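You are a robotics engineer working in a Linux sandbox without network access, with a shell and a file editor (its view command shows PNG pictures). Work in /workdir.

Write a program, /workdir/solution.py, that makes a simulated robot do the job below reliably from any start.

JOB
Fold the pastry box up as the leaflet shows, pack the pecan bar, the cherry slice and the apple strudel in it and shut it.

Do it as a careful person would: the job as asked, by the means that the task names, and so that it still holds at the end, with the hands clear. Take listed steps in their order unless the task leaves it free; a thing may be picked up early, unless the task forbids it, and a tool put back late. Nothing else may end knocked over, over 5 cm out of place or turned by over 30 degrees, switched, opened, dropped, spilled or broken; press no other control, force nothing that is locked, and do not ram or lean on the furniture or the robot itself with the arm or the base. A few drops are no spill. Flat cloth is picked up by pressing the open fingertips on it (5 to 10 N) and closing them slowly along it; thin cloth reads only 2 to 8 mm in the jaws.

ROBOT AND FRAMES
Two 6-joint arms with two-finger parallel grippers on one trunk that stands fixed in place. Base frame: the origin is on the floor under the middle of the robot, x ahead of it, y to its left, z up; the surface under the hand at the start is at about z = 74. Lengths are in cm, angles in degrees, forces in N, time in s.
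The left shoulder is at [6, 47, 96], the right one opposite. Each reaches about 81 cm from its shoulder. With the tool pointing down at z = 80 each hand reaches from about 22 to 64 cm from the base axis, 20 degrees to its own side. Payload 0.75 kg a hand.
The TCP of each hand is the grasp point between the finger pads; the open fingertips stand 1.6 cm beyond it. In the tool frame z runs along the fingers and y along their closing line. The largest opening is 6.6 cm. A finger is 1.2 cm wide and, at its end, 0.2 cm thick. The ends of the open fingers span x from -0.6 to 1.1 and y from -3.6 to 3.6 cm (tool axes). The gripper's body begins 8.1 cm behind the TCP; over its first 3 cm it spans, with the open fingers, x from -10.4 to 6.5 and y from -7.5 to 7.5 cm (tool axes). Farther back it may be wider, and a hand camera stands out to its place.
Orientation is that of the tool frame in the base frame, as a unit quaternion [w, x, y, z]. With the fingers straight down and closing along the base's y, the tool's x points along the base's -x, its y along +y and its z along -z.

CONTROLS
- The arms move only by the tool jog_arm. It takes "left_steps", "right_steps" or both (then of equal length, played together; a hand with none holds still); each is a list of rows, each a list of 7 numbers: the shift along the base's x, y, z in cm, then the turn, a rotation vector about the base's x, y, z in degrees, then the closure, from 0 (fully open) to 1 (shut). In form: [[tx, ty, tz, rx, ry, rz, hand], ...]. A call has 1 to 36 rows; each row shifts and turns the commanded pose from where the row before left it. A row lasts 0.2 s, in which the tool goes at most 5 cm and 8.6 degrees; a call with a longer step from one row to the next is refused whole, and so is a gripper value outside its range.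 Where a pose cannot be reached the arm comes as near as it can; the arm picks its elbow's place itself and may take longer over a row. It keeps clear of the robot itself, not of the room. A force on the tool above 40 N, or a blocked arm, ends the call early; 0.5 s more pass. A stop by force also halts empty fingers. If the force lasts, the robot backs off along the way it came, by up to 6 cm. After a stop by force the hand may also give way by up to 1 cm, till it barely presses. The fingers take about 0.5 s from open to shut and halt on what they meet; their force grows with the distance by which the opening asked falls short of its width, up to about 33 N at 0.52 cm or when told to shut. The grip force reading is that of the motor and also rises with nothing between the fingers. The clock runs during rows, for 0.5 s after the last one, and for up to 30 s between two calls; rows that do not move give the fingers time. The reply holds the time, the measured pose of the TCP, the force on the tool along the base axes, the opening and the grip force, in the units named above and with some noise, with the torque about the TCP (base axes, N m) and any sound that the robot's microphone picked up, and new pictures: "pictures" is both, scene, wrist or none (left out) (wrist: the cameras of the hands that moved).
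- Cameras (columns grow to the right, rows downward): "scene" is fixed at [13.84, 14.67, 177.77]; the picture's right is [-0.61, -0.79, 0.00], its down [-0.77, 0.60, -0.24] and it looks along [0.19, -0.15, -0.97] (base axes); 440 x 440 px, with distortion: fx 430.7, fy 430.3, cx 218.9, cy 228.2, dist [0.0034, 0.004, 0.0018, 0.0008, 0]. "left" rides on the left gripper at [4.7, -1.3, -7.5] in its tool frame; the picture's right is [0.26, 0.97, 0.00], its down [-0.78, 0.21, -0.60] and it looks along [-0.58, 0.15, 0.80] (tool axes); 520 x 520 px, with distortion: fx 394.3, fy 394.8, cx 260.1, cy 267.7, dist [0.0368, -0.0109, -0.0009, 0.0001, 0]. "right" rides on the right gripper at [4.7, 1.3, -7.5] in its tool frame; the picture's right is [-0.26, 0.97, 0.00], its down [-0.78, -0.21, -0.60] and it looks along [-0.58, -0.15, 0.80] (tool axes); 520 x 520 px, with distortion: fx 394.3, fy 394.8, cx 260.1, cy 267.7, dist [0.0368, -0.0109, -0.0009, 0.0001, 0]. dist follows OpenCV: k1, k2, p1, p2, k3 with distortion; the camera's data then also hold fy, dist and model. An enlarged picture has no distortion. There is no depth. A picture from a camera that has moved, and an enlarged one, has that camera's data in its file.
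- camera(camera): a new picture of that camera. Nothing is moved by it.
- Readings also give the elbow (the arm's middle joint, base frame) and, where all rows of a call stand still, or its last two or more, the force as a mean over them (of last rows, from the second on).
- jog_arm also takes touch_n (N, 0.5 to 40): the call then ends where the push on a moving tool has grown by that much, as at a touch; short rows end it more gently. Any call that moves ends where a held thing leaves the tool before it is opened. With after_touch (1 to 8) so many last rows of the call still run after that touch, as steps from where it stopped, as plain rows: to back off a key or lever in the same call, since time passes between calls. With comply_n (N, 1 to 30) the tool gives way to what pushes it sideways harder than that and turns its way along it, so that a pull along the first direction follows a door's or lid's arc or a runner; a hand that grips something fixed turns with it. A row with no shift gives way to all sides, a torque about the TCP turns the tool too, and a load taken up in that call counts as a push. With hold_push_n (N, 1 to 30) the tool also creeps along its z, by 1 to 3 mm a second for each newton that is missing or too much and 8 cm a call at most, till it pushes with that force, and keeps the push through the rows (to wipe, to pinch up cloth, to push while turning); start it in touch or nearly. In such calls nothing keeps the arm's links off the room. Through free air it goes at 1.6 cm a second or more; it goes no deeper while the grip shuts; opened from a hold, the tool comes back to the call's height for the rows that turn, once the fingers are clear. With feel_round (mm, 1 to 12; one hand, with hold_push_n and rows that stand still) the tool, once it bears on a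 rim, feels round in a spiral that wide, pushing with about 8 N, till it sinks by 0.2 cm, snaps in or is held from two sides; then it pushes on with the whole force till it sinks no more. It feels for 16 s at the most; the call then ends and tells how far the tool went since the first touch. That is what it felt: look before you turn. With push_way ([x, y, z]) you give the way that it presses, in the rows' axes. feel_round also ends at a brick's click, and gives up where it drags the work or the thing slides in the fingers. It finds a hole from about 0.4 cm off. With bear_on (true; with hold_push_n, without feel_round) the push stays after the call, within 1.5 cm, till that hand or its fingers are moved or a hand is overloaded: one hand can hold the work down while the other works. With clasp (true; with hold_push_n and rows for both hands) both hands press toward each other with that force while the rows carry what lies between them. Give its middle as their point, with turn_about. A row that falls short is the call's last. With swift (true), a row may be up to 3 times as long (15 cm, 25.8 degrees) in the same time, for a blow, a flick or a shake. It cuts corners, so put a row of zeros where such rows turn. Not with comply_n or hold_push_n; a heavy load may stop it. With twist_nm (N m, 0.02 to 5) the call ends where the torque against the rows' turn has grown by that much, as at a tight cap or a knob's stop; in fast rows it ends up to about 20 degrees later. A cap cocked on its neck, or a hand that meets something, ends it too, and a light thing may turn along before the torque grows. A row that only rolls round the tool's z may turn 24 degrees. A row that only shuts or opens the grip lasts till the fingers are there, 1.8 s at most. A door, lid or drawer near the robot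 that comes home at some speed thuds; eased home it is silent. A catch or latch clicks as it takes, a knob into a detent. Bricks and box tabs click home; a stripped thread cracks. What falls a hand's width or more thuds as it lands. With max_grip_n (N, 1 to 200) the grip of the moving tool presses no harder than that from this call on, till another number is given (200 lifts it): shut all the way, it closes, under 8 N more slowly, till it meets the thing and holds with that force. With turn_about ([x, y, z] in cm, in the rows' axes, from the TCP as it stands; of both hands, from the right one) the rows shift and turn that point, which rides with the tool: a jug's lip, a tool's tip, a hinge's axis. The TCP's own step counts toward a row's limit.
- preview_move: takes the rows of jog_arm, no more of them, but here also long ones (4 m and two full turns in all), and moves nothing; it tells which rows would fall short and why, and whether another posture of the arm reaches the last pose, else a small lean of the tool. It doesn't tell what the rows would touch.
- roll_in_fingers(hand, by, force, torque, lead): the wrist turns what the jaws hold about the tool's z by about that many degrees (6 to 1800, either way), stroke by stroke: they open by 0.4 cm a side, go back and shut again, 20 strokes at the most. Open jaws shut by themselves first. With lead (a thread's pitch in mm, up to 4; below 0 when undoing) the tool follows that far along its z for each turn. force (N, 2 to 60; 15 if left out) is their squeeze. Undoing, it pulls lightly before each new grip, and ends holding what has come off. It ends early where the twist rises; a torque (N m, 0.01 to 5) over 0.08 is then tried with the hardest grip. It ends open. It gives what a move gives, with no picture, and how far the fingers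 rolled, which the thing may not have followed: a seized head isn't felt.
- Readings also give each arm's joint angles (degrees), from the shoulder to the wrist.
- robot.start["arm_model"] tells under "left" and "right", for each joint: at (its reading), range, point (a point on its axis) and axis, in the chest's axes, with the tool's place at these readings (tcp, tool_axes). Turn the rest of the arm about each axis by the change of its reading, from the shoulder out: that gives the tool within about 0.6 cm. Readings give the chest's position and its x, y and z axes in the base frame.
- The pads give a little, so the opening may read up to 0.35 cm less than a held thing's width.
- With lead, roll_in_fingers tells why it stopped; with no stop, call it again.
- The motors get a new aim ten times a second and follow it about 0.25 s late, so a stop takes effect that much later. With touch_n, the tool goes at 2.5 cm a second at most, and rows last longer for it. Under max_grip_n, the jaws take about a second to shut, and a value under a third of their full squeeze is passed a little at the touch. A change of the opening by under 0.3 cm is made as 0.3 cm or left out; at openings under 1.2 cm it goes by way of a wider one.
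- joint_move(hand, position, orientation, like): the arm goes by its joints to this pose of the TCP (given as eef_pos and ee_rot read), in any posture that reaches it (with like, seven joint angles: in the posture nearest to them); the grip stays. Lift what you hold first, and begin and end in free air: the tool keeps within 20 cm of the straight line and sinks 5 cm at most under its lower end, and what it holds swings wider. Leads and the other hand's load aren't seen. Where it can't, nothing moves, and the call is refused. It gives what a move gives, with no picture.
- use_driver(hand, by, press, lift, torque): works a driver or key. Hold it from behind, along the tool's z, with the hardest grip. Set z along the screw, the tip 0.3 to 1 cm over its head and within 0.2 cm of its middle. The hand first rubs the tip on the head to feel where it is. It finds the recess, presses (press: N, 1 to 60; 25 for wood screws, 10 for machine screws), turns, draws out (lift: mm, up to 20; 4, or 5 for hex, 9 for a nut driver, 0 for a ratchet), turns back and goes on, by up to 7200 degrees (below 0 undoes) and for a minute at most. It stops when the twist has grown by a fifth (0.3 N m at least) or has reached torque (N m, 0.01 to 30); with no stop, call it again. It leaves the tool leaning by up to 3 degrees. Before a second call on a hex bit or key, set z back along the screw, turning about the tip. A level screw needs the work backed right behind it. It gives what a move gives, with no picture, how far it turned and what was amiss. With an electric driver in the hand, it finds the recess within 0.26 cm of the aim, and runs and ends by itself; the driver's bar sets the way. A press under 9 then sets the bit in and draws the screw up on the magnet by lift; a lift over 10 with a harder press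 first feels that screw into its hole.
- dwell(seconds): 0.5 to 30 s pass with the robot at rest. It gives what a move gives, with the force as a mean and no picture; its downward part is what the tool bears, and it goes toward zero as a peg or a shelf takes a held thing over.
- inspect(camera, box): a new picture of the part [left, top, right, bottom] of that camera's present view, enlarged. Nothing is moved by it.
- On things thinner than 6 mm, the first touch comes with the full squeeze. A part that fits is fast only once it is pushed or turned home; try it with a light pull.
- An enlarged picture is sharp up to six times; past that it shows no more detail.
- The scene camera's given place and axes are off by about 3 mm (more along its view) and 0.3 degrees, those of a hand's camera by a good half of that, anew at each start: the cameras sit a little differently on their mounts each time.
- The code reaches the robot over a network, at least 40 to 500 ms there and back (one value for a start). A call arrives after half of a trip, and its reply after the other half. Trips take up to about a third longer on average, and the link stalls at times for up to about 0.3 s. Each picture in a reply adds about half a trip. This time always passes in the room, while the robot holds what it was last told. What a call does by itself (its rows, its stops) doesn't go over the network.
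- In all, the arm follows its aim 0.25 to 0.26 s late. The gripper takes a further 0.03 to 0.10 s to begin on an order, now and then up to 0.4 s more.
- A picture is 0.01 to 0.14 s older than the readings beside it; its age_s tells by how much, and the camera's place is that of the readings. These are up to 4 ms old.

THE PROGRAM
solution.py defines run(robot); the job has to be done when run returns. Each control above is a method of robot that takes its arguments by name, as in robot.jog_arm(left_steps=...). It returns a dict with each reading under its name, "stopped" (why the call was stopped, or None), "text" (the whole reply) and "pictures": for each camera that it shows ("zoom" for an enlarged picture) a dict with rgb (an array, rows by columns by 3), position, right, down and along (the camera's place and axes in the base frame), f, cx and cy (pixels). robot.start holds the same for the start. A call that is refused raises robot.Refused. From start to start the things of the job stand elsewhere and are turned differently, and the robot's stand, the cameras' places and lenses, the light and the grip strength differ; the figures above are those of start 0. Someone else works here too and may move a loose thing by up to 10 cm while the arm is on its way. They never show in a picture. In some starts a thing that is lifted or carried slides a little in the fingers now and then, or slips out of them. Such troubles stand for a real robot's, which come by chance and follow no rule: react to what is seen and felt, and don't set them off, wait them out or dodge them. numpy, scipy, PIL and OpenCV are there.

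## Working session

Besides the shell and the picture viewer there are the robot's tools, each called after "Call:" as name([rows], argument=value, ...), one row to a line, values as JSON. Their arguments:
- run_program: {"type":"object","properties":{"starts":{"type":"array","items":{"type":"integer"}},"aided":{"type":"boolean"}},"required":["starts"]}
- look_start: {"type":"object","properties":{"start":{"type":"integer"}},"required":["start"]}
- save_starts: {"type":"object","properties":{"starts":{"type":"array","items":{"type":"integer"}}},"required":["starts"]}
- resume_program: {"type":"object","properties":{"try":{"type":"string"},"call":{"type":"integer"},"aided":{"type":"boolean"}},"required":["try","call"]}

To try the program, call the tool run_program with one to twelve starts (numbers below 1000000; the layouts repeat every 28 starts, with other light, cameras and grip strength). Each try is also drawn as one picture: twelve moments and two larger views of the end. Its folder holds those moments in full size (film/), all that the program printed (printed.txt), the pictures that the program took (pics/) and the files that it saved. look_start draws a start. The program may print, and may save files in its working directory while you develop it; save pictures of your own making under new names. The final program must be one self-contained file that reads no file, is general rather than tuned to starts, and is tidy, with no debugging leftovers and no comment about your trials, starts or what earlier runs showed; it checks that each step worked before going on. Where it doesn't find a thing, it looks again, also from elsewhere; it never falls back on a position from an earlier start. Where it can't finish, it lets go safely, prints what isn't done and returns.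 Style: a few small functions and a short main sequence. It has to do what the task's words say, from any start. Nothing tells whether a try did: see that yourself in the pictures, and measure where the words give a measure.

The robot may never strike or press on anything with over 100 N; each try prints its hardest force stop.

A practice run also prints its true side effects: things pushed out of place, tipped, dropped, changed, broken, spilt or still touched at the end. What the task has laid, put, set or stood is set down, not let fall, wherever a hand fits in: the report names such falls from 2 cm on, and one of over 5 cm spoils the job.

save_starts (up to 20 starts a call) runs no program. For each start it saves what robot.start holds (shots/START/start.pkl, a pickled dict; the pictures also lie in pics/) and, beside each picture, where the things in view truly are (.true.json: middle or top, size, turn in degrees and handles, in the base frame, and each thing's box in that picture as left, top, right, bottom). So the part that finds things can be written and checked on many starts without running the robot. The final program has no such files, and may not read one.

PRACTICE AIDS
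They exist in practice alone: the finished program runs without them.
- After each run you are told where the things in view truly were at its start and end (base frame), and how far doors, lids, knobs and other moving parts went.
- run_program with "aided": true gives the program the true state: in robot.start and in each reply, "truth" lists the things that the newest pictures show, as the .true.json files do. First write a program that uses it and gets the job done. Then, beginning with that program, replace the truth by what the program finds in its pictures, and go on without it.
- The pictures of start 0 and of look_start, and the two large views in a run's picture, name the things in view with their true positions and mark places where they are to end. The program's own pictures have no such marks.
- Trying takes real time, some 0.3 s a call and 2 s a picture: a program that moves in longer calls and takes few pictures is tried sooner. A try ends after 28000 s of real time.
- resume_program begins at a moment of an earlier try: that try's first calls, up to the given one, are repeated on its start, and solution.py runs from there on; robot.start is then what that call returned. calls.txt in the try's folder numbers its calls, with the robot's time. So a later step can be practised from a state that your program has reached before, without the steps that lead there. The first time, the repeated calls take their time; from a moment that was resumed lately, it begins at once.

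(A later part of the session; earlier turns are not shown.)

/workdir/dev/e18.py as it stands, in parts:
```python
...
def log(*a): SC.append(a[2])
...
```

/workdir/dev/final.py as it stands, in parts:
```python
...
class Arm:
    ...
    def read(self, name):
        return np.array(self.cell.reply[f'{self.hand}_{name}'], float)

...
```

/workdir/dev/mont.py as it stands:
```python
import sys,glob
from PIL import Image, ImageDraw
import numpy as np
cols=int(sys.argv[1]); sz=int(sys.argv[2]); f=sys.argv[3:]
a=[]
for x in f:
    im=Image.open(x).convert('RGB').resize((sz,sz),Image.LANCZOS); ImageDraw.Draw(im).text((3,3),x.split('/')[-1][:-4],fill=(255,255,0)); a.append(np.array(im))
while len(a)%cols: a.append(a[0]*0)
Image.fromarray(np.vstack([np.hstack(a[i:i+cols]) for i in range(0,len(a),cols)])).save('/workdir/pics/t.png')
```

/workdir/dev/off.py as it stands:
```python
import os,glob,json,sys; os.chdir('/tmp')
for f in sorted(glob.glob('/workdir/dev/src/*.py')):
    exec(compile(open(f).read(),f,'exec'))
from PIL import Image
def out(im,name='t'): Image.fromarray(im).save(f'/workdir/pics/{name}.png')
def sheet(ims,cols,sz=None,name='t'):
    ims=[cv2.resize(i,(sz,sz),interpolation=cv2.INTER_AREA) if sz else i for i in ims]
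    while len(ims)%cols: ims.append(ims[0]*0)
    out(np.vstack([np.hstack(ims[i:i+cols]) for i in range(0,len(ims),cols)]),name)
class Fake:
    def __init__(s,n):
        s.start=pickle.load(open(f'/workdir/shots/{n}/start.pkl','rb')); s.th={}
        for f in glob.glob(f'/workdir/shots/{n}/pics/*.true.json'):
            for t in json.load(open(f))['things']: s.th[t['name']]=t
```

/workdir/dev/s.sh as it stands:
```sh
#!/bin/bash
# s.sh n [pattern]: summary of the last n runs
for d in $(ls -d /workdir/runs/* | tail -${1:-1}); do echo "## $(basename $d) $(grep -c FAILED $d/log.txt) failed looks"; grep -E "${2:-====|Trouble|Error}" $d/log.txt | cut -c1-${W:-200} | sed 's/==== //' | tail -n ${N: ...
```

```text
truly, parts that move: pastry box left side turns from 90 (shut) to 0 (open) degrees: 0 at the start, 0 to 128.6 on the way, 89.7 at the end; pastry box left front ear turns from 90 (shut) to 0 (open) degrees: -0 at the start, -0 to 172 on the way, 89.6 at the end; pastry box front wall turns from 90 (shut) to 0 (open) degrees: -0 at the start, -0.1 to 92.5 on the way, 89.4 at the end; pastry box left back ear turns from 90 (shut) to 0 (open) degrees: 0 at the start, 0 to 172 on the way, 99.1 at the end; pastry box wall top turns from 90 (shut) to 0 (open) degrees: -0 at the start, -0 to 86.5 on the way, 84.7 at the end; pastry box inner wall turns from 90 (shut) to 0 (open) degrees: -0 at the start, -0.1 to 122.6 on the way, 94.3 at the end; pastry box back wall turns from 90 (shut) to 0 (open) degrees: -0 at the start, -1.4 to 91.2 on the way, 90.9 at the end; pastry box right side turns from 90 (shut) to 0 (open) degrees: 0 at the start, 0 to 133.4 on the way, 89.7 at the end

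start 64: the program ran to its end; ended at 1750 s after 975 calls; force stops 0; side effects: none; picture: runs/098_start64/film.png
truly, at the start (base frame, cm): pastry box middle [46.2, 12.1, 74.1], turned 19.0 degrees; pecan bar middle [39.7, -28.5, 75.6], turned 127.0 degrees; pastry box inside top [46.1, 12.3, 74.3], turned 19.0 degrees; cherry slice middle [35.2, -22.7, 75.5], turned 127.0 degrees; apple strudel middle [30.6, -16.8, 75.8], turned 125.0 degrees; pastry box left side middle [36.1, 8.7, 74.1], turned to 0.0 degrees (shut 90.0, open 0.0); pastry box left back ear middle [32.5, 19.2, 74.1], turned to 0.0 degrees (shut 90.0, open 0.0); pastry box back wall middle [42.5, 22.7, 74.1], turned to -0.0 degrees (shut 90.0, open 0.0); pastry box left front ear middle [39.8, -2.1, 74.1], turned to -0.0 degrees (shut 90.0, open 0.0); pastry box front wall middle [49.8, 1.6, 74.1], turned to -0.0 degrees (shut 90.0, open 0.0); pastry box wall top middle [50.7, -0.9, 74.1], turned to -0.0 degrees (shut 90.0, open 0.0); pastry box right side middle [56.3, 15.6, 74.1], turned to 0.0 degrees (shut 90.0, open 0.0); pastry box inner wall middle [51.5, -3.3, 74.1], turned to -0.0 degrees (shut 90.0, open 0.0); pastry box right back ear middle [52.6, 26.1, 74.1], turned to 0.0 degrees (shut 90.0, open 0.0); pastry box right front ear middle [60.0, 4.8, 74.1], turned to -0.0 degrees (shut 90.0, open 0.0); pastry box left lid wing middle [29.8, 29.9, 74.1], turned to 0.0 degrees (shut 90.0, open 0.0)
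truly, at the end (base frame, cm): pastry box inside top [41.3, 2.1, 74.3], turned -3.0 degrees; baking tray middle [35.2, -22.7, 74.5], turned 128.0 degrees; pastry box back wall middle [41.8, 10.8, 76.4], turned to 90.7 degrees (shut 90.0, open 0.0); pastry box wall top middle [40.8, -6.7, 78.7], turned to 86.9 degrees (shut 90.0, open 0.0); pastry box front wall middle [40.7, -7.0, 76.4], turned to 89.4 degrees (shut 90.0, open 0.0); pastry box inner wall middle [40.8, -6.3, 76.5], turned to 92.2 degrees (shut 90.0, open 0.0); pastry box lid flap middle [40.8, -5.8, 76.2], turned to 92.2 degrees (shut 90.0, open 0.0); pastry box left lid wing middle [33.3, 2.6, 76.6], turned to 87.6 degrees (shut 90.0, open 0.0); pastry box left side middle [32.8, 2.4, 76.4], turned to 89.6 degrees (shut 90.0, open 0.0); pastry box lid middle [41.3, 2.4, 78.3], turned to 91.5 degrees (shut 90.0, open 0.0)
truly, parts that move: pastry box left side turns from 90 (shut) to 0 (open) degrees: 0 at the start, 0 to 130.8 on the way, 89.6 at the end; pastry box left back ear turns from 90 (shut) to 0 (open) degrees: 0 at the start, -1 to 172 on the way, 96.3 at the end; pastry box back wall turns from 90 (shut) to 0 (open) degrees: -0 at the start, -1.4 to 91.4 on the way, 90.7 at the end; pastry box left front ear turns from 90 (shut) to 0 (open) degrees: -0 at the start, -1 to 172 on the way, 89.6 at the end; pastry box front wall turns from 90 (shut) to 0 (open) degrees: -0 at the start, -0.1 to 92.2 on the way, 89.4 at the end; pastry box wall top turns from 90 (shut) to 0 (open) degrees: -0 at the start, -0 to 87.3 on the way, 86.9 at the end; pastry box right side turns from 90 (shut) to 0 (open) degrees: 0 at the start, 0 to 128.2 on the way, 89.6 at the end; pastry box inner wall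 turns from 90 (shut) to 0 (open) degrees: -0 at the start, -0.3 to 122.2 on the way, 92.2 at the end

start 65: the program ran to its end; ended at 1819 s after 1068 calls; force stops 0; side effects: none; picture: runs/098_start65/film.png
truly, at the start (base frame, cm): pastry box middle [30.5, 15.8, 74.1], turned -11.0 degrees; pecan bar middle [39.5, -21.5, 75.6], turned -47.0 degrees; pastry box inside top [30.5, 16.0, 74.3], turned -11.0 degrees; cherry slice middle [44.6, -26.9, 75.5], turned -47.0 degrees; apple strudel middle [49.7, -32.2, 75.8], turned -49.0 degrees; baking tray middle [44.6, -26.9, 74.5], turned -46.0 degrees; pastry box front wall middle [28.4, 4.9, 74.1], turned to -0.0 degrees (shut 90.0, open 0.0); pastry box wall top middle [27.9, 2.3, 74.1], turned to -0.0 degrees (shut 90.0, open 0.0); pastry box inner wall middle [27.4, -0.2, 74.1], turned to -0.0 degrees (shut 90.0, open 0.0); pastry box left front ear middle [17.9, 6.6, 74.1], turned to -0.0 degrees (shut 90.0, open 0.0); pastry box right front ear middle [38.8, 2.6, 74.1], turned to -0.0 degrees (shut 90.0, open 0.0); pastry box left side middle [20.0, 17.8, 74.1], turned to 0.0 degrees (shut 90.0, open 0.0); pastry box right side middle [41.0, 13.8, 74.1], turned to 0.0 degrees (shut 90.0, open 0.0); pastry box back wall middle [32.6, 26.8, 74.1], turned to -0.0 degrees (shut 90.0, open 0.0); pastry box left back ear middle [22.1, 28.8, 74.1], turned to 0.0 degrees (shut 90.0, open 0.0); pastry box right back ear middle [43.0, 24.8, 74.1], turned to 0.0 degrees (shut 90.0, open 0.0)
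truly, at the end (base frame, cm): pastry box inside top [41.3, 3.5, 74.3], turned 1.0 degrees; baking tray middle [44.6, -26.9, 74.5], turned -46.0 degrees; pastry box back wall middle [41.1, 12.2, 76.4], turned to 90.7 degrees (shut 90.0, open 0.0); pastry box wall top middle [41.5, -5.3, 78.7], turned to 85.9 degrees (shut 90.0, open 0.0); pastry box front wall middle [41.5, -5.6, 76.4], turned to 89.4 degrees (shut 90.0, open 0.0); pastry box lid middle [41.3, 3.7, 78.3], turned to 91.5 degrees (shut 90.0, open 0.0); pastry box left lid wing middle [33.3, 3.3, 76.6], turned to 87.6 degrees (shut 90.0, open 0.0); pastry box inner wall middle [41.5, -4.9, 76.5], turned to 93.2 degrees (shut 90.0, open 0.0); pastry box left side middle [32.9, 3.1, 76.4], turned to 89.6 degrees (shut 90.0, open 0.0); pastry box lid flap middle [41.5, -4.5, 76.2], turned to 92.7 degrees (shut 90.0, open 0.0); pastry box right lid wing middle [49.3, 3.7, 76.6], turned to 87.6 degrees (shut 90.0, open 0.0); pastry box right side middle [49.7, 3.5, 76.4], turned to 89.6 degrees (shut 90.0, open 0.0)
truly, parts that move: pastry box front wall turns from 90 (shut) to 0 (open) degrees: -0 at the start, -0.1 to 93.7 on the way, 89.4 at the end; pastry box wall top turns from 90 (shut) to 0 (open) degrees: -0 at the start, -0.6 to 86.7 on the way, 85.9 at the end; pastry box inner wall turns from 90 (shut) to 0 (open) degrees: -0 at the start, -0.4 to 123.4 on the way, 93.2 at the end; pastry box left front ear turns from 90 (shut) to 0 (open) degrees: -0 at the start, -1.4 to 172 on the way, 89.6 at the end; pastry box right front ear turns from 90 (shut) to 0 (open) degrees: -0 at the start, -1.2 to 172 on the way, 89.6 at the end; pastry box left side turns from 90 (shut) to 0 (open) degrees: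 0 at the start, 0 to 135.1 on the way, 89.6 at the end; pastry box right side turns from 90 (shut) to 0 (open) degrees: 0 at the start, 0 to 133.5 on the way, 89.6 at the end; pastry box back wall turns from 90 (shut) to 0 (open) degrees: -0 at the start, -1.4 to 91 on the way, 90.7 at the end
```

```bash
cd /workdir/dev; W=110 N=6 ./s.sh 12 'TROUBLE|GAVE|Error'; cd ..; awk '/==== fold_sides/,/TROUBLE/' runs/098_start69/log.txt | tail -n 75 | cut -c1-175
```

```text
## 098_start29 0 failed looks
## 098_start35 0 failed looks
## 098_start51 1 failed looks
## 098_start56 0 failed looks
## 098_start57 2 failed looks
TROUBLE 872 the lid is stuck Traceback (most recent call last):|  File "solution.py", line 1666, in attem
## 098_start60 1 failed looks
## 098_start64 0 failed looks
## 098_start65 0 failed looks
## 098_start68 0 failed looks
## 098_start69 0 failed looks
TROUBLE 400 the left front ear does not stay in Traceback (most recent call last):|  File "solution.py", 
TROUBLE 484 the left front ear does not stay in Traceback (most recent call last):|  File "solution.py", 
TROUBLE 568 the left front ear does not stay in Traceback (most recent call last):|  File "solution.py", 
GAVE UP the left front ear does not stay in
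## 098_start75 0 failed looks
TROUBLE 537 the tabs of the front wall do not lock Traceback (most recent call last):|  File "solution.py
TROUBLE 641 the tabs of the front wall do not lock Traceback (most recent call last):|  File "solution.py
TROUBLE 730 the tabs of the front wall do not lock Traceback (most recent call last):|  File "solution.py
GAVE UP the tabs of the front wall do not lock
## 098_start76 0 failed looks
331l 8.1,7.8,1.9 e-0.1,0.4,-0.1 F-3,2,-1 w5.24/0  right=75.2 RBE=116.3 
332l 8.4,6.2,2.2 e-0.0,0.4,0.2 F-8,2,2 w1.48/1  right=80.8 RBE=162.0 
333l 8.5,6.2,2.2 e0.1,0.4,0.2 F-8,2,4 w0.68/18  right=85.2 RBE=172.0 
felt right back ear 0.68
334l 7.5,6.2,1.8 e-0.1,0.4,-0.2 F10,-0,-6 w4.42/0  right=77.1 RBE=133.4 
335l 7.9,12.6,7.9 e-0.1,0.0,-0.1 F0,-1,-5 w5.64/0  right=76.3 RBE=93.9 
336l 7.9,12.7,12.4 e-0.1,0.1,-0.0 F-0,0,-6 w5.64/0   
337l -3.8,10.3,19.5 e-0.0,0.1,-0.0 F8,-1,-1 w5.64/0   
338l -3.8,10.3,19.5 e-0.1,0.1,-0.0 F8,-3,-1 w6.60/0   
339   look28 q=0.57 167 [133, 135, 134, 133] step [-0.1  0.1 -0.   0.   0.  -0. ] err [ 0.2 -0.5 -0.7] inner=24±4(24) left=95±1(71)
340r -0.2,-6.0,0.8 e-0.1,0.3,0.5 F-2,-3,3 w0.20/0   
341r -0.3,-6.3,8.6 e-0.2,0.0,-0.7 F1,-0,-6 w0.20/0   
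342r -0.5,-6.4,11.9 e-0.3,-0.0,-0.6 F1,-0,-6 w0.20/0   
343r 0.1,-53.7,26.2 e-0.4,0.3,-0.2 F7,5,1 w0.20/0   
344l -0.1,6.2,9.5 e-0.1,0.2,0.1 F1,0,4 w6.60/0   
345l -0.0,6.2,8.5 e-0.0,0.2,0.2 F1,1,3 w6.60/0   
346l -0.1,6.2,8.2 e-0.1,0.2,-0.1 F2,-1,3 w0.20/0   
347l -0.1,6.2,1.3 e-0.1,0.2,0.0 F-0,1,4 w0.20/0   
348l -0.1,6.0,1.3 e-0.0,-0.0,-0.0 F-5,1,4 w0.20/0   
349l 0.2,5.9,0.6 e0.2,-0.1,0.3 F-7,3,12 w0.22/1   
350l 0.2,5.9,0.6 e0.2,-0.1,0.3 F-9,3,31 w0.14/0   
351r -3.4,-17.6,17.1 e-0.5,0.1,-0.3 F-5,-14,-3 w0.20/0   
352r -3.3,-17.4,17.0 e-0.4,0.3,-0.4 F0,1,1 w6.56/0   @39.1,19.5,-10 
353   look29 q=0.53 203 [196, 203, 203, 203] step [-0.2 -0.  -0.1  0.2 -0.2  0. ] err [ 0.  -0.3 -0.5] left=95±0(71)
354r -8.8,-12.3,7.3 e-0.2,0.0,-0.1 F0,2,4 w6.56/0   
355r -8.8,-12.3,7.0 e-0.2,0.0,-0.2 F0,-1,3 w6.56/0   
356r -8.8,-12.3,6.8 e-0.2,-0.0,-0.4 F-0,-3,3 w5.76/0   
357r -8.8,-12.3,2.1 e-0.2,0.0,-0.1 F1,2,3 w5.76/0   
358r -2.5,-8.1,0.9 e-0.3,-0.1,-0.3 F-5,-17,3 w5.48/0  LFE=105.8 
359r -9.7,-14.1,1.6 e-0.2,-0.1,-0.4 F3,9,-6 w5.48/0  left=69.9 LFE=52.6 
360r -8.4,-7.5,1.9 e-0.1,-0.1,-0.1 F-4,-16,2 w5.18/0  LFE=120.1 
361r -8.6,-5.7,1.8 e-0.2,0.1,-0.2 F3,13,-4 w1.04/2  left=78.2 LFE=172.0 
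362r -8.2,-5.8,1.8 e0.2,0.0,-0.2 F4,12,-1 w0.66/20  left=86.1 
felt left front ear 0.66
363r -8.0,-5.8,1.9 e-0.4,-0.0,-0.1 F-3,-14,3 w4.38/0  left=70.1 LFE=139.6 
364r -8.5,-12.6,7.4 e-0.5,-0.0,-0.6 F3,13,-5 w5.60/0  left=66.6 LFE=95.5 
365r -8.5,-12.7,11.8 e-0.5,-0.1,-0.6 F-1,1,-5 w5.60/0   
366r -3.5,-17.6,17.0 e-0.6,0.1,-0.4 F-5,-16,-3 w5.60/0   
367r -3.5,-17.6,17.0 e-0.6,0.1,-0.4 F-1,-5,1 w6.60/0   
368   look30 q=0.54 214 [198, 200, 196, 199] step [-0.1 -0.  -0.4 -0.1 -0.1  0. ] err [ 0.  -0.5 -0.9] inner=26±1(24) left=95±1(67) LFE=1±1(96)
369r -8.8,-12.2,7.3 e-0.2,0.1,-0.1 F1,3,3 w6.60/0   
370r -8.9,-12.2,7.1 e-0.2,0.1,-0.1 F1,1,3 w6.60/0   
371r -8.9,-12.3,7.0 e-0.3,0.0,-0.2 F0,1,2 w5.52/0   
372r -9.0,-12.3,2.1 e-0.4,0.0,-0.1 F-0,2,3 w5.52/0   
373r -8.9,-12.4,2.0 e-0.3,-0.1,-0.2 F-2,-10,3 w5.52/0   
374r -8.4,-12.4,2.2 e0.2,-0.0,-0.0 F-0,1,-4 w5.52/0   
375r -1.7,-8.2,1.1 e0.4,-0.2,-0.1 F-4,-15,3 w5.52/0  LFE=100.7 
376r -9.5,-14.1,1.8 e-0.0,-0.1,-0.2 F3,12,-5 w5.52/0  LFE=95.5 
377r -7.8,-7.6,1.9 e0.5,-0.2,-0.1 F-3,-15,3 w5.22/0  LFE=112.1 
378r -8.4,-5.7,1.8 e0.0,0.1,-0.2 F2,14,-5 w1.06/1  left=80.5 LFE=169.3 
379r -8.2,-5.7,1.9 e0.2,0.1,-0.1 F3,11,0 w0.64/17  left=86.0 LFE=172.0 
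felt left front ear 0.64
380r -7.5,-5.7,2.0 e0.0,0.1,0.1 F-4,-16,2 w4.36/0  left=71.7 LFE=134.5 
381r -8.0,-12.5,7.6 e-0.0,0.1,-0.4 F3,12,-5 w5.56/0  left=68.5 LFE=100.0 
382r -8.0,-12.6,11.9 e-0.0,-0.0,-0.5 F-0,0,-6 w5.56/0   
383r -2.7,-17.8,17.2 e0.1,-0.0,-0.2 F-6,-15,-3 w5.56/0   
384r -2.6,-17.8,17.2 e0.2,-0.1,-0.3 F-5,-16,-3 w6.56/0   
385   look31 q=0.53 204 [202, 200, 200, 200] step [-0.1  0.  -0.1  0.   0.   0. ] err [-0.  -0.4 -0. ] inner=26±1(24) left=96±1(68) LFE=-4±1(100)
386r -8.4,-12.2,7.4 e0.2,0.1,0.1 F0,2,3 w6.56/0   
387r -8.4,-12.3,7.0 e0.2,0.0,-0.2 F1,-1,3 w6.56/0   
388r -8.5,-12.2,7.0 e0.1,0.1,-0.2 F1,3,2 w5.76/0   
389r -8.5,-12.1,2.2 e0.1,0.2,-0.0 F1,3,3 w5.76/0   
390r -1.8,-8.1,1.3 e0.3,-0.1,0.1 F-5,-16,4 w5.76/0  LFE=103.9 
391r -9.4,-13.9,1.6 e0.1,0.1,-0.4 F2,12,-5 w5.76/0  LFE=100.0 
392r -7.9,-7.5,2.0 e0.4,-0.1,-0.0 F-3,-14,2 w5.08/0  LFE=114.7 
393r -8.2,-5.8,1.8 e0.2,0.0,-0.2 F1,6,-0 w1.30/0  left=81.2 LFE=164.9 
394r -8.2,-5.8,1.8 e0.2,-0.0,-0.2 F-0,2,0 w0.62/21  left=86.7 LFE=172.0 
felt left front ear 0.62
395r -7.5,-5.6,2.1 e0.1,0.2,0.1 F-3,-11,3 w4.38/0  left=71.8 LFE=135.2 
396r -8.0,-12.6,7.6 e-0.0,0.1,-0.4 F3,12,-5 w5.68/0  left=67.0 LFE=101.7 
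397r -8.0,-12.6,11.9 e-0.0,-0.0,-0.5 F-1,1,-5 w5.68/0   
398r -2.7,-17.6,17.2 e0.1,0.1,-0.2 F-6,-15,-3 w5.68/0   
399r -2.6,-17.7,17.2 e0.2,0.1,-0.2 F-5,-15,-2 w6.58/0   
400   look32 q=0.56 215 [206, 207, 207, 207] step [-0.1  0.  -0.  -0.  -0.1  0. ] err [-0.  -0.4 -0.1] inner=26±1(24) left=97±1(67) LFE=-4±1(102)
==== TROUBLE 400 the left front ear does not stay in Traceback (most recent call last):|  File "solution.py", line 1666, in attempt|    return step(cell)|  File "solution.py",
```

```bash
cd /workdir; grep -E ' look[0-9]+ |expect|====' runs/098_start69/log.txt | sed -E 's/step \[[^]]*\]//' | cut -c1-150 | head -70; sed -n 60,317p dev/src/20_vis.py
```

```text
  3   look0 q=0.81 236 [55, 234, 233, 234]  err [ 0.1 -0.7  0.8] 
  5   look1 q=0.76 264 [263, 264, 264, 264]  err [ 0.3 -0.3  0.2] 
  9   look2 q=0.81 278 [64, 278, 278, 278]  err [ 0.3 -0.5  0.5] 
 11   look3 q=0.80 264 [230, 264, 264, 264]  err [ 0.2 -0.6  0.1] 
==== get_bearings call 16 t=31.1  @33.3,20.6,25
 29   look4 q=0.82 213 [100, 213, 213, 213]  err [ 0.1 -0.7 -0.4] 
 31   look5 q=0.82 144 [144, 144, 144, 144]  err [ 0.1 -0.7 -0.5] 
   expect left 25
 55   look6 q=0.81 258 [18, 257, 257, 257]  err [ 0.1 -0.6  0.1] left=18±3(16)
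 57   look7 q=0.84 144 [144, 144, 143, 143]  err [ 0.1 -0.6  0. ] left=17±2(16)
   expect left 36
 81   look8 q=0.79 253 [188, 252, 252, 252]  err [ 0.2 -0.7 -0. ] left=31±2(33)
 83   look9 q=0.80 174 [174, 173, 173, 174]  err [ 0.2 -0.7 -0.1] left=31±1(33)
   expect left 76
106   look10 q=0.72 253 [181, 247, 249, 232]  err [ 0.2 -0.7 -0.2] left=91±1(71)
118   look11 q=0.56 179 [178, 178, 179, 179]  err [ 0.3 -0.7 -0.7] left=94±1(72)
120   look12 q=0.84 142 [142, 142, 142, 142]  err [ 0.2 -0.7 -0.8] left=94±1(72)
   expect right 15
145   look13 q=0.77 131 [57, 129, 130, 129]  err [ 0.2 -0.6  0.1] left=94±1(71) right=15±4(14)
147   look14 q=0.87 148 [148, 147, 148, 147]  err [ 0.2 -0.6  0. ] left=94±1(71) right=14±2(14)
   expect right 34
173   look15 q=0.75 177 [126, 126, 126, 126]  err [ 0.2 -0.6 -0.7] left=94±1(71) right=31±6(33)
175   look16 q=0.86 196 [196, 195, 195, 196]  err [ 0.2 -0.6 -0.7] left=94±1(71) right=33±3(33)
   expect right 44
199   look17 q=0.70 156 [22, 155, 155, 155]  err [ 0.2 -0.6 -0.6] left=94±1(71)
201   look18 q=0.80 185 [185, 185, 184, 185]  err [ 0.2 -0.6 -0.6] left=94±1(71)
   expect right 76
228   look19 q=0.55 144 [89, 141, 143, 142]  err [ 0.2 -0.6 -0.5] left=94±1(71)
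==== fold_sides call 228 t=405.9 left=70.8 right=76.9 @36.3,20.2,-10
230   look20 q=0.75 135 [135, 135, 135, 135]  err [ 0.2 -0.6 -0.4] left=94±1(71)
   expect inner 18
257   look21 q=0.62 183 [99, 183, 183, 183]  err [ 0.3 -0.6 -0.6] inner=3±3(6) left=95±0(71)
259   look22 q=0.76 139 [138, 138, 138, 139]  err [ 0.3 -0.6 -0.7] inner=4±2(6) left=95±0(71)
   expect inner 25
284   look23 q=0.63 205 [142, 193, 193, 193]  err [ 0.2 -0.6 -0. ] inner=24±4(24) left=95±0(71)
296   look24 q=0.55 195 [194, 195, 189, 195]  err [ 0.2 -0.7 -0.5] inner=24±4(24) left=94±1(72)
298   look25 q=0.53 147 [147, 145, 147, 147]  err [ 0.2 -0.6 -0.6] inner=24±4(24) left=94±0(72)
309   look26 q=0.53 145 [143, 145, 145, 144]  err [ 0.2 -0.6 -0.6] inner=24±4(24) left=95±0(71)
324   look27 q=0.56 159 [141, 141, 141, 141]  err [ 0.2 -0.6 -0.6] inner=24±4(24) left=95±1(71) LBE=94±2(94)
339   look28 q=0.57 167 [133, 135, 134, 133]  err [ 0.2 -0.5 -0.7] inner=24±4(24) left=95±1(71)
353   look29 q=0.53 203 [196, 203, 203, 203]  err [ 0.  -0.3 -0.5] left=95±0(71)
368   look30 q=0.54 214 [198, 200, 196, 199]  err [ 0.  -0.5 -0.9] inner=26±1(24) left=95±1(67) LFE=1±1(96)
385   look31 q=0.53 204 [202, 200, 200, 200]  err [-0.  -0.4 -0. ] inner=26±1(24) left=96±1(68) LFE=-4±1(100)
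400   look32 q=0.56 215 [206, 207, 207, 207]  err [-0.  -0.4 -0.1] inner=26±1(24) left=97±1(67) LFE=-4±1(102)
==== TROUBLE 400 the left front ear does not stay in Traceback (most recent call last):|  File "solution.py", line 1666, in attempt|    return step(ce
412   look33 q=0.56 212 [193, 205, 212, 202]  err [ 0.  -0.6 -0.1] inner=26±1(24) left=94±1(67) LFE=-4±3(102) LBE=95±2(94) RFE=-2±3(-1)
415   look34 q=0.60 224 [221, 220, 217, 218]  err [ 0.1 -0.5  0. ] inner=26±1(24) left=94±1(67) LFE=5±2(102) LBE=95±2(94)
418   look35 q=0.57 172 [171, 172, 172, 172]  err [ 0.1 -0.6 -0. ] inner=26±1(24) left=94±0(67) LFE=5±2(102)
426   look36 q=0.56 166 [155, 166, 166, 166]  err [ 0.2 -0.6 -1. ] inner=26±1(24) left=94±0(67) LFE=5±2(102)
439   look37 q=0.55 217 [216, 217, 217, 217]  err [ 0.  -0.4  0.2] inner=27±1(24) left=94±0(67) LFE=2±1(102)
454   look38 q=0.55 214 [207, 208, 208, 207]  err [ 0.  -0.3 -0.1] inner=27±1(24) left=96±1(68) LFE=-4±1(103)
469   look39 q=0.56 217 [210, 210, 210, 209]  err [ 0.  -0.4 -0.2] inner=27±1(24) left=97±1(68) LFE=-4±1(103)
484   look40 q=0.56 215 [206, 205, 205, 205]  err [ 0.1 -0.4 -0.2] inner=27±0(24) left=95±1(67) LFE=1±1(103)
==== TROUBLE 484 the left front ear does not stay in Traceback (most recent call last):|  File "solution.py", line 1666, in attempt|    return step(ce
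496   look41 q=0.56 226 [217, 221, 225, 224]  err [ 0.2 -0.5 -0.2] inner=27±0(24) left=93±1(67) LFE=1±2(103) LBE=94±2(94) RFE=-1±3(-1)
499   look42 q=0.58 227 [222, 223, 225, 223]  err [ 0.1 -0.5 -0.2] inner=27±0(24) left=93±1(67) LFE=50±1(103) LBE=94±2(94)
502   look43 q=0.56 170 [169, 169, 170, 170]  err [ 0.2 -0.5 -0.3] inner=27±0(24) left=93±0(67) LFE=50±1(103)
510   look44 q=0.55 163 [154, 163, 163, 163]  err [ 0.2 -0.6 -0.2] inner=27±0(24) left=93±0(67) LFE=50±1(103)
523   look45 q=0.52 205 [205, 205, 205, 205]  err [-0.  -0.3 -0.1] inner=27±0(24) left=93±0(67) LFE=50±1(103)
538   look46 q=0.55 209 [206, 208, 207, 207]  err [ 0.1 -0.3 -0.5] inner=27±0(24) left=96±1(68) LFE=-3±1(104)
553   look47 q=0.55 214 [206, 206, 206, 206]  err [ 0.1 -0.4  0.3] inner=27±0(24) left=97±1(68) LFE=-4±1(104)
568   look48 q=0.56 219 [207, 207, 207, 207]  err [ 0.1 -0.4  0.2] inner=27±0(24) left=96±1(68) LFE=1±1(104)
==== TROUBLE 568 the left front ear does not stay in Traceback (most recent call last):|  File "solution.py", line 1666, in attempt|    return step(ce
==== GAVE UP the left front ear does not stay in
==== end call 579 t 1197.8 inner=23.9 left=67.7 LFE=103.6 LBE=94.4 right=76.2 RBE=93.7 @38.8,19.4,-12
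def rim_samples(step=0.25):
    """Points along all rims: panel, place, outward normal, panel on the other side (or 255)."""
    rows = []
    for i, outline in [(i, PANELS[n][3]) for i, n in enumerate(NAMES)] + [(0, s) for s in SLOTS]:
        outline = np.array(outline, float)
        for a, b in zip(outline, np.roll(outline, -1, 0)):
            n = max(1, int(np.linalg.norm(b - a) / step))
            out = unit([b[1] - a[1], a[0] - b[0]])
            for t in (np.arange(n) + 0.5) / n:
                p = a + t * (b - a)
                other = panel_at(p + 0.08 * out)
                rows.append([i, *p, *out, 255 if other == i else other])
    rows = np.array(rows)
    return rows[:, 0].astype(int), rows[:, 1:3], rows[:, 3:5], rows[:, 5].astype(int)


RIM_PANEL, RIM_POINT, RIM_OUT, RIM_OTHER = rim_samples()


def descends(name, ancestor):
    return name is not None and (name == ancestor or descends(PANELS[name][0], ancestor))


class Box:
    """Pose of the box and the angles of its creases."""

    def __init__(self, p, R, angles=None):
        self.p, self.R = np.array(p, float), np.array(R, float)
        self.angles = dict(angles or {n: 0.0 for n in NAMES})

    def bent(self, angles):
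        return Box(self.p, self.R, {**self.angles, **angles})

    def yaw(self):
        return atand(self.R[1, 0], self.R[0, 0])

    def frames(self):
        """name: (rotation, shift) that takes a point of the flat blank to where it is now."""
        out = {}
        for name, (parent, point, axis, _) in PANELS.items():
            R, p = out[parent] if parent else (self.R, self.p)
            turn, pivot = rv(np.array([*axis, 0]) * self.angles[name]), np.array([*point, THICK / 2])
            out[name] = (R @ turn, p + R @ (pivot - turn @ pivot))
        return out

    def point(self, xyz, name='base'):
        R, p = self.frames()[name]
        return np.asarray(xyz, float) @ R.T + p

    def stepped(self, step, centre):
        """Moved by step: turn about centre (3), shift (3), then each crease."""
        turn = rv(step[:3])
        box = Box(centre + turn @ (self.p - centre) + step[3:6], turn @ self.R, self.angles)
        for name, change in zip(CREASES, step[6:]):
            box.angles[name] += change
        return box

    def edges(self, eye):
        """The edges seen from eye: points, directions, weights, panels."""
        frames = self.frames()
        R = np.array([frames[n][0] for n in NAMES])
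        p = np.array([frames[n][1] for n in NAMES])
        local_eye = np.einsum('kji,kj->ki', R, eye - p)
        view = local_eye[RIM_PANEL]
        rim_seen = ((view[:, :2] - RIM_POINT) * RIM_OUT).sum(1) > 0
        bend = np.array([self.angles[n] for n in NAMES])[np.maximum(RIM_PANEL, RIM_OTHER % 255)]
        crease = RIM_OTHER != 255
        points, weights, index = [], [], []
        for z, face_seen in ((THICK, view[:, 2] > THICK), (0.0, view[:, 2] < 0)):
            weight = np.where(face_seen != rim_seen, 1.0, 0.5 * face_seen)
            weight = np.where(crease, 0.4 * face_seen * (bend > 30), weight)
            inset = crease * (z / 2) * np.tan(np.radians(np.clip(bend, 0, 110) / 2))
            keep = np.flatnonzero(weight > 0)
            points.append(np.column_stack([RIM_POINT - inset[:, None] * RIM_OUT, np.full(len(bend), z)])[keep])
            weights.append(weight[keep])
            index.append(keep)
        points, weights, index = map(np.concatenate, (points, weights, index))
        panel = RIM_PANEL[index]
        along = np.column_stack([-RIM_OUT[index, 1], RIM_OUT[index, 0], 0 * index])
        points = np.einsum('nij,nj->ni', R[panel], points) + p[panel]
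        along = np.einsum('nij,nj->ni', R[panel], along)
        seen = np.ones(len(points), bool)
        for k in range(len(NAMES)):
            local = (points - p[k]) @ R[k]
            face = THICK if local_eye[k, 2] > THICK / 2 else 0.0
            t = (face - local[:, 2]) / (local_eye[k, 2] - local[:, 2] + 1e-9)
            hit = local + t[:, None] * (local_eye[k] - local)
            seen &= ~((t > 0.004) & (t < 1) & (panel_at(hit) == k) & (panel != k))
        return points[seen], along[seen], weights[seen], panel[seen]

    def motions(self, points, panel, centre):
        """How the points move with each entry of a step."""
        rad, frames = np.pi / 180, self.frames()
        columns = [rad * np.cross(e, points - centre) for e in np.eye(3)]
        columns += [np.tile(e, (len(points), 1)) for e in np.eye(3)]
        for name in CREASES:
            _, point, axis, _ = PANELS[name]
            R, p = frames[name]
            carried = np.array([descends(n, name) for n in NAMES])[panel]
            columns.append(rad * carried[:, None] * np.cross(R @ [*axis, 0], points - R @ [*point, THICK / 2] - p))
        return np.stack(columns, -1)


def finger_corners(side, opening):
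    return np.array([(x, side * (opening / 2 + y), z) for z, xs, ys in
                     ((1.6, (-0.07, 0.9), (0, 0.2)), (-6.2, (-1.7, 2.5), (0, 3.5))) for x in xs for y in ys])


class View:
    """An undistorted picture with its camera, and maps of how edge-like each pixel is.

    What lies behind the hidden things, each given by its corners, is left out."""
    TURNS = 12

    def __init__(self, picture, eye, axes, hidden):
        self.eye, self.axes = eye, axes
        self.f = np.array([picture['f'], picture.get('fy', picture['f'])])
        self.c = np.array([picture['cx'], picture['cy']])
        K = np.array([[self.f[0], 0, self.c[0]], [0, self.f[1], self.c[1]], [0, 0, 1]])
        dist = np.array(picture.get('dist', np.zeros(5)), float)
        self.rgb = cv2.undistort(np.ascontiguousarray(picture['rgb'], np.uint8), K, dist)
        self.size = np.array(self.rgb.shape[1::-1])
        self.clear = np.zeros(self.rgb.shape[:2], np.uint8)
        self.clear[8:-8, 6:-6] = 1
        for corners in hidden:
            mask = cv2.fillConvexPoly(np.zeros_like(self.clear), cv2.convexHull(np.int32(self.pixels(corners))), 1)
            self.clear[cv2.dilate(mask, np.ones((23, 23))) > 0] = 0
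        self.tensor = self.edge_tensor()
        self.maps = {}

    def pixels(self, points):
        q = (np.asarray(points, float) - self.eye) @ self.axes
        return q[..., :2] / np.maximum(q[..., 2:], 0.3) * self.f + self.c

    def edge_tensor(self):
        log = np.log(cv2.GaussianBlur(np.float32(self.rgb), (0, 0), 0.9) + 12)
        r, g, b = cv2.split(log)
        xx = yy = xy = 0
        for channel in ((r + g + b) / 3, 3.5 * (r - g), 1.5 * (g - b)):
            dx, dy = (cv2.Sobel(channel, cv2.CV_32F, i, 1 - i, scale=1 / 8) for i in (1, 0))
            xx, yy, xy = xx + dx * dx, yy + dy * dy, xy + dx * dy
        return np.dstack([xx - yy, 2 * xy, xx + yy]) * self.clear[..., None]

    def edge_maps(self, blur):
        """For each direction of an edge's normal, how near each pixel is to such an edge (0 to 1)."""
        if blur not in self.maps:
            shrink = max(1, blur // 2)
            maps = []
            for a in np.arange(self.TURNS) * 2 * np.pi / self.TURNS:
                m = self.tensor @ np.float32([np.cos(a), np.sin(a), -0.4]) / 0.6
                m = np.maximum(m, 0) / (self.tensor[..., 2] + 0.035 ** 2)
                m = cv2.dilate(cv2.blur(m, (3, 3)), np.ones((shrink + 1 - shrink % 2,) * 2))[::shrink, ::shrink]
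                maps.append(cv2.GaussianBlur(m, (0, 0), 0.6 * blur / shrink))
            maps = np.array(maps)
            maps[:, [0, -1]] = maps[:, :, [0, -1]] = 0
            self.maps[blur] = maps, shrink
        return self.maps[blur]

    def linearised(self, box, centre, margin=0):
        """Pixels of the box's edges, their normals, weights and how they move with a step."""
        points, along, weight, panel = box.edges(self.eye)
        uv = self.pixels(points)
        keep = ((points - self.eye) @ self.axes[:, 2] > 2) & (uv > -margin).all(1) & (uv < self.size + margin).all(1)
        if not margin:
            cell = np.clip(uv, 0, self.size - 1).astype(int)
            keep &= self.clear[cell[:, 1], cell[:, 0]] > 0
        points, along, weight, panel, uv = (a[keep] for a in (points, along, weight, panel, uv))
        q = (points - self.eye) @ self.axes
        project = (self.axes.T[None, :2] - (q[:, :2] / q[:, 2:])[..., None] * self.axes[:, 2]) \
            * (self.f / q[:, 2:])[..., None]
        tangent = np.einsum('nij,nj->ni', project, along)
        length = np.linalg.norm(tangent, axis=1) + 1e-9
        normal = np.column_stack([-tangent[:, 1], tangent[:, 0]]) / length[:, None]
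        return uv, normal, weight * np.sqrt(length / 25), project @ box.motions(points, panel, centre)


def search(view, box, centre, prior, blurs, rng):
    """The step, drawn from ever narrower clouds, that lays the box's edges best on the picture's."""
    mean, cov, stiffness = np.zeros(len(prior)), prior, np.linalg.inv(prior)
    for blur in blurs:
        uv, normal, weight, moves = view.linearised(box.stepped(mean, centre), centre, 4 * blur)
        if len(uv) < 10:
            break
        pick = rng.permutation(len(uv))[:260]
        weight = weight[pick] * len(uv) / len(pick)
        maps, shrink = view.edge_maps(blur)
        turn = np.round(atand(normal[pick, 1], normal[pick, 0]) / 180 * View.TURNS).astype(int) % View.TURNS
        base, flat = mean, np.float32(moves[pick].transpose(2, 1, 0).reshape(len(mean), -1))
        for count in (2500, 800, 800):
            steps = rng.multivariate_normal(mean, cov, count, method='cholesky')
            cell = ((np.float32(steps - base) @ flat).reshape(count, 2, -1) + np.float32(uv[pick].T)) / shrink + 0.5
            u, v = (np.clip(cell[:, i], 0, maps.shape[2 - i] - 1).astype(np.int32) for i in (0, 1))
            score = maps[turn, v, u] @ weight - 0.7 * ((steps @ stiffness) * steps).sum(1)
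            best = steps[np.argsort(-score)[:40]]
            mean, cov = best.mean(0), 0.9 * np.cov(best.T) + 0.25 * cov
    return mean


def polish(view, box, centre, prior, step):
    """Least squares on the nearest edges: the step, its covariance, and the points' support and weight."""
    stiffness = np.linalg.inv(prior)
    for reach in (7, 5, 4, 3, 3):
        uv, normal, weight, moves = view.linearised(box.stepped(step, centre), centre)
        if len(uv) < 10:
            return step, prior, 0 * weight, weight
        offsets = np.arange(-reach, reach + 0.1, 0.5)
        at = np.float32(uv[:, None] + offsets[:, None] * normal[:, None])
        tensor = cv2.remap(view.tensor, at[..., 0], at[..., 1], cv2.INTER_LINEAR)
        nx, ny = normal.T
        power = np.einsum('nkc,cn->nk', tensor, [nx * nx - ny * ny, 2 * nx * ny, 0 * nx - 0.4]).clip(0) / 0.6
        peak = np.zeros_like(power, bool)
        peak[:, 1:-1] = (power[:, 1:-1] >= power[:, :-2]) & (power[:, 1:-1] > power[:, 2:])
        strength = peak * power / (tensor[..., 2] + 0.025 ** 2) * np.exp(-2 * (offsets / reach) ** 2)
        miss, support = offsets[strength.argmax(1)], strength.max(1)
        J, w = np.einsum('ni,nip->np', normal, moves), 0.1 * weight * support
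        H = (J.T * w) @ J + stiffness
        step = step + np.linalg.solve(H, J.T @ (w * miss) - stiffness @ step)
    return step, np.linalg.inv(H), support, weight


def fit(view, box, centre, prior, tries=3):
    """A score, the step from this box to the one in the picture, its covariance, and the share of edges found."""
    rng, found = np.random.default_rng(0), []
    for attempt in range(tries + 1):
        step = np.zeros(len(prior))
        if attempt:
            step = search(view, box, centre, prior, (16, 8, 4, 2)[(attempt - 1) % 3:], rng)
        step, cov, support, weight = polish(view, box, centre, prior, step)
        backward = max(0, -4 - min(box.stepped(step, centre).angles.values()))
        score = (support - 0.1) @ weight - 0.7 * step @ np.linalg.solve(prior, step) - 6 * backward
        found.append((score, step, cov, support @ weight / (weight.sum() + 10)))
    view.scores = [round(f[0]) for f in found]  #dev
    return max(found, key=lambda f: f[0])


def candidates(view, box, reach, turn, count=6):
    """The likeliest places of the box within reach and turn of the given one."""
    maps, shrink = view.edge_maps(16)
    maps = maps - 0.8 * maps.mean(0)
    ticks = np.arange(-reach, reach + 0.1, 1.2)
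    shifts = np.array([(x, y, 0) for x in ticks for y in ticks])
    found = []
    for yaw in np.arange(-turn, turn + 0.1, 4):
        turned = Box(box.p, Rz(yaw) @ box.R, box.angles)
        points, along, weight, _ = (a[::7] for a in turned.edges(view.eye))
        uv = view.pixels(points + shifts[:, None])
        tangent = view.pixels(points + 0.1 * along + shifts[:, None]) - uv
        way = np.round(atand(tangent[..., 0], -tangent[..., 1]) / 180 * View.TURNS).astype(int) % View.TURNS
        u, v = (np.clip(uv[..., i] / shrink + 0.5, 0, maps.shape[2 - i] - 1).astype(int) for i in (0, 1))
        score = maps[way, v, u] @ weight
        found += [(score[i], yaw, shifts[i]) for i in np.argsort(-score)[:12]]
    best = []
    for _, yaw, shift in sorted(found, key=lambda f: -f[0]):
        if len(best) < count and all(np.linalg.norm(shift - s) + abs(yaw - y) / 3 > 4 for y, s in best):
            best.append((yaw, shift))
    return [Box(box.p + shift, Rz(yaw) @ box.R, box.angles) for yaw, shift in best]
```

```bash
cd /workdir/dev; R=../runs/098_start69; python3 mont.py 3 500 $R/fit_0106.jpg $R/fit_0118.jpg $R/fit_0228.jpg $R/fit_0296.jpg $R/fit_0353.jpg $R/fit_0368.jpg; cat rep2.py | head -50
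```

```text
import sys,glob,pickle
exec(open('/workdir/dev/off.py').read())
d=glob.glob(f'/workdir/runs/{sys.argv[1]}*')[0]; hand=sys.argv[2]; a,b=int(sys.argv[3]),int(sys.argv[4])
S=pickle.load(open(d+'/snaps.pkl','rb')); RP=pickle.load(open(d+'/replies.pkl','rb'))
cell=Cell(Fake(15)); last=None
for k in range(a,b+1):
    cell.reply={**RP[k],'text':''}; restore(cell,pickle.loads(S[k]))
    arm=getattr(cell,hand); q=arm.read_joints(); s=ik(hand,*arm.sent)
    elbow,_,tcp,_=chain(hand,q); sag=np.zeros(6); sag[1:3] = -0.023 * np.hypot(*(tcp - SHOULDER[hand])[:2]), -0.012 * np.hypot(*(tcp - elbow)[:2])
    print(k,'dq',(q-last).round(1) if last is not None else '','aim-sag-q',(s-sag-q).round(2),'miss',(arm.q-q).round(2),'trim',arm.trim.round(1)); last=q
```

View /workdir/pics/t.png

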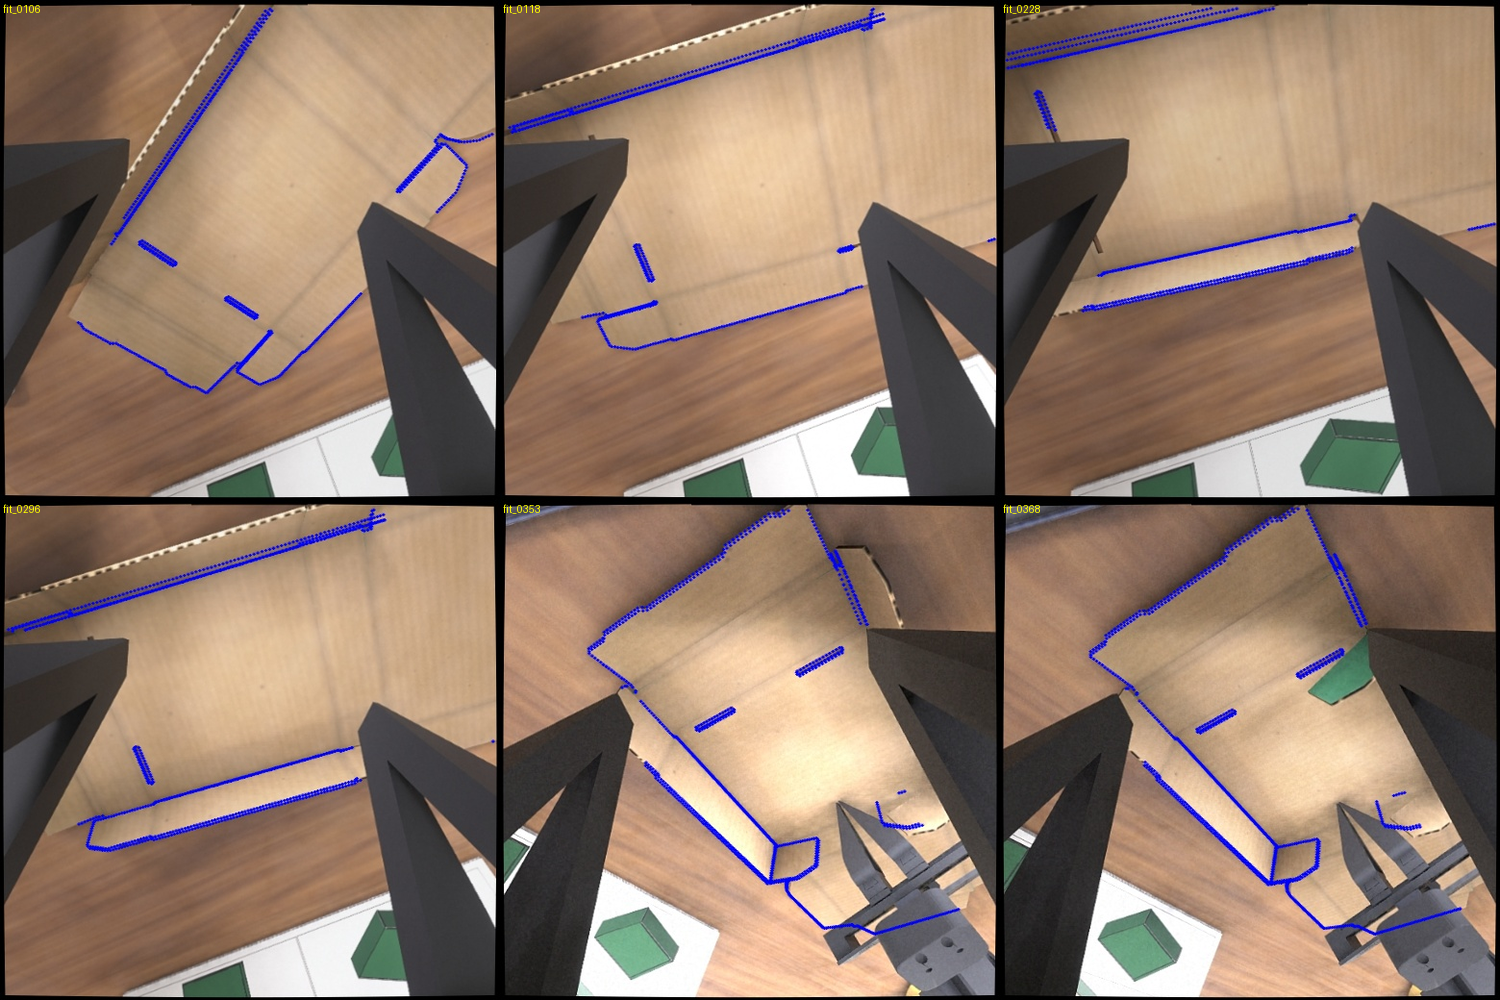

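```bash
cd /workdir; cat > dev/e19.py <<'P'
import glob,re,collections
for d in sorted(glob.glob('/workdir/runs/09[2-8]_*')):
    L=open(d+'/log.txt').read().split('\n'); seen={}
    for l in L:
        if ' look' in l and 'err' in l:
            for n,a,s,t in re.findall(r'(\w+)=(-?\d+)±(\d+)\((-?\d+)\)',l):
                if abs(int(a)-int(t))>max(9,3*int(s)): seen.setdefault(n,[]).append((int(l.split()[0]),int(a),int(t)))
    if seen: print(d[14:],{n:(v[0],len(v)) for n,v in seen.items()})
F=[]
for d in sorted(glob.glob('/workdir/runs/09[2-8]_*')):
    L=open(d+'/log.txt').read().split('\n'); cur={}
    for i,l in enumerate(L):
        m=re.match(r'felt (\w+) (\w+) ear ([\d.]+)',l)
        if m:
            k=(m[1][0]+m[2][0]+'E').upper(); v=[float(x) for j in L[i-12:i+4] if re.match(r'\d+[lr] ',j) for x in re.findall(k+r'=([-\d.]+)',j)]
            F.append((float(m[3]),v[-1] if v else None,d[14:],k))
print(len(F)); print(sorted(F,key=lambda f:f[0])[:6]); print(sorted(F,key=lambda f:f[0])[-5:]); print(sorted([f for f in F if f[1] is not None],key=lambda f:f[1])[:6])
X=collections.defaultdict(list)
for d in sorted(glob.glob('/workdir/runs/09[2-8]_*')):
    L=open(d+'/log.txt').read().split('\n')
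    for i,l in enumerate(L):
        m=re.match(r' +expect ([a-z ]+) (\d+)',l)
        if m and int(m[2])>55:
            k={'left wing':'LW','right wing':'RW'}.get(m[1],m[1]); v=[float(x) for j in L[i-12:i] if re.match(r'\d+[lr] ',j) for x in re.findall(r' '+k+r'=([-\d.]+)',j)]
            if v: X[m[1]].append(round(v[-1]-int(m[2])))
for k,v in X.items(): print(k,sorted(v))
P
python3 dev/e19.py
```

```text
092_start1 {'RW': ((1014, 50, 0), 2), 'inner': ((1290, 88, 98), 10)}
092_start19 {'top': ((530, 90, 78), 29), 'inner': ((530, 90, 101), 29)}
092_start2 {'top': ((456, 90, 80), 16), 'inner': ((652, 89, 99), 13)}
092_start4 {'flap': ((1092, 118, 93), 28), 'RW': ((1092, 49, 0), 1)}
095_start1 {'RW': ((924, 20, 42), 4)}
095_start36 {'inner': ((389, 34, 20), 3)}
096_start28 {'RW': ((836, 20, 37), 7)}
096_start50 {'left': ((67, -14, 28), 21)}
096_start52 {'inner': ((343, 33, 20), 1)}
097_start35 {'flap': ((928, 117, 93), 1)}
098_start57 {'lid': ((883, 17, 6), 2)}
098_start69 {'left': ((106, 91, 71), 39), 'LFE': ((368, 1, 96), 19)}
098_start75 {'LFE': ((513, 93, 80), 18), 'RFE': ((537, 93, 82), 14)}
219
[(0.59, 93.9, '098_start60', 'LBE'), (0.6, 92.9, '098_start75', 'LFE'), (0.62, 95.9, '096_start33', 'RBE'), (0.62, 93.8, '097_start32', 'LFE'), (0.62, 94.6, '097_start32', 'RFE'), (0.62, 93.8, '097_start47', 'LFE')]
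[(0.82, 93.7, '097_start50', 'LBE'), (0.82, 93.9, '097_start54', 'LFE'), (0.85, 95.3, '096_start45', 'LBE'), (0.87, 94.0, '097_start53', 'LBE'), (0.88, 92.7, '095_start41', 'RBE')]
[(0.68, 92.4, '095_start41', 'LBE'), (0.7, 92.5, '097_start50', 'LFE'), (0.64, 92.5, '097_start55', 'RFE'), (0.71, 92.6, '092_start10', 'LBE'), (0.71, 92.6, '096_start49', 'LFE'), (0.7, 92.6, '096_start51', 'LBE')]
left [-5, -5, -5, -4, -4, -4, -4, -4, -4, -3, -3, -2, -2, -2, -2, -2, -1, -1, -1, -1, -1, -1, 0, 0, 0, 0, 0, 0, 0, 0, 0, 0, 0, 0, 0, 0, 0, 0, 0, 0, 0, 1, 1, 1, 1]
right [-8, -7, -6, -5, -5, -5, -4, -3, -3, -3, -3, -3, -2, -2, -2, -2, -2, -2, -2, -2, -2, -2, -2, -2, -2, -1, -1, -1, -1, -1, -1, 0, 0, 0, 0, 0, 0, 0, 0, 0, 0, 0, 1, 1, 1, 1, 1, 1, 10]
flap [-8, -7, -7, -7, -7, -7, -6, -6, -6, -6, -6, -6, -6, -6, -6, -6, -6, -6, -6, -6, -5, -5, -5, -5, -5, -5, -5, -5, -5, -5, -5, -5, -5, -5, -5, -5, -5, -5, -5, -4, -4, -4, -4, -4, -4, -4, -4, -4, -4, -3, 32]
left wing [-9, -8, -6, -4, -4, -4, -4, -3, -3, -3, -3, -3, -3, -3, -3, -3, -3, -3, -2, -2, -2, -2, -2, -2, -2, -2, -2, -2, -1, -1, -1, -1, -1, -1, 0, 0, 0, 0, 0, 0, 0, 0, 0, 0, 0, 0, 0, 0, 0, 1, 1, 1, 1, 1, 2, 2, 2, 2, 2, 2]
right wing [2, 2, 2, 2, 2, 2, 3, 3, 3, 3, 3, 3, 3, 3, 3, 3, 3, 4, 4, 4, 4, 4, 4, 4, 4, 4, 4, 4, 4, 4, 4, 5, 5, 5, 5, 5, 5, 5, 5, 5, 5, 5, 6, 6, 6, 6, 7, 7]
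```

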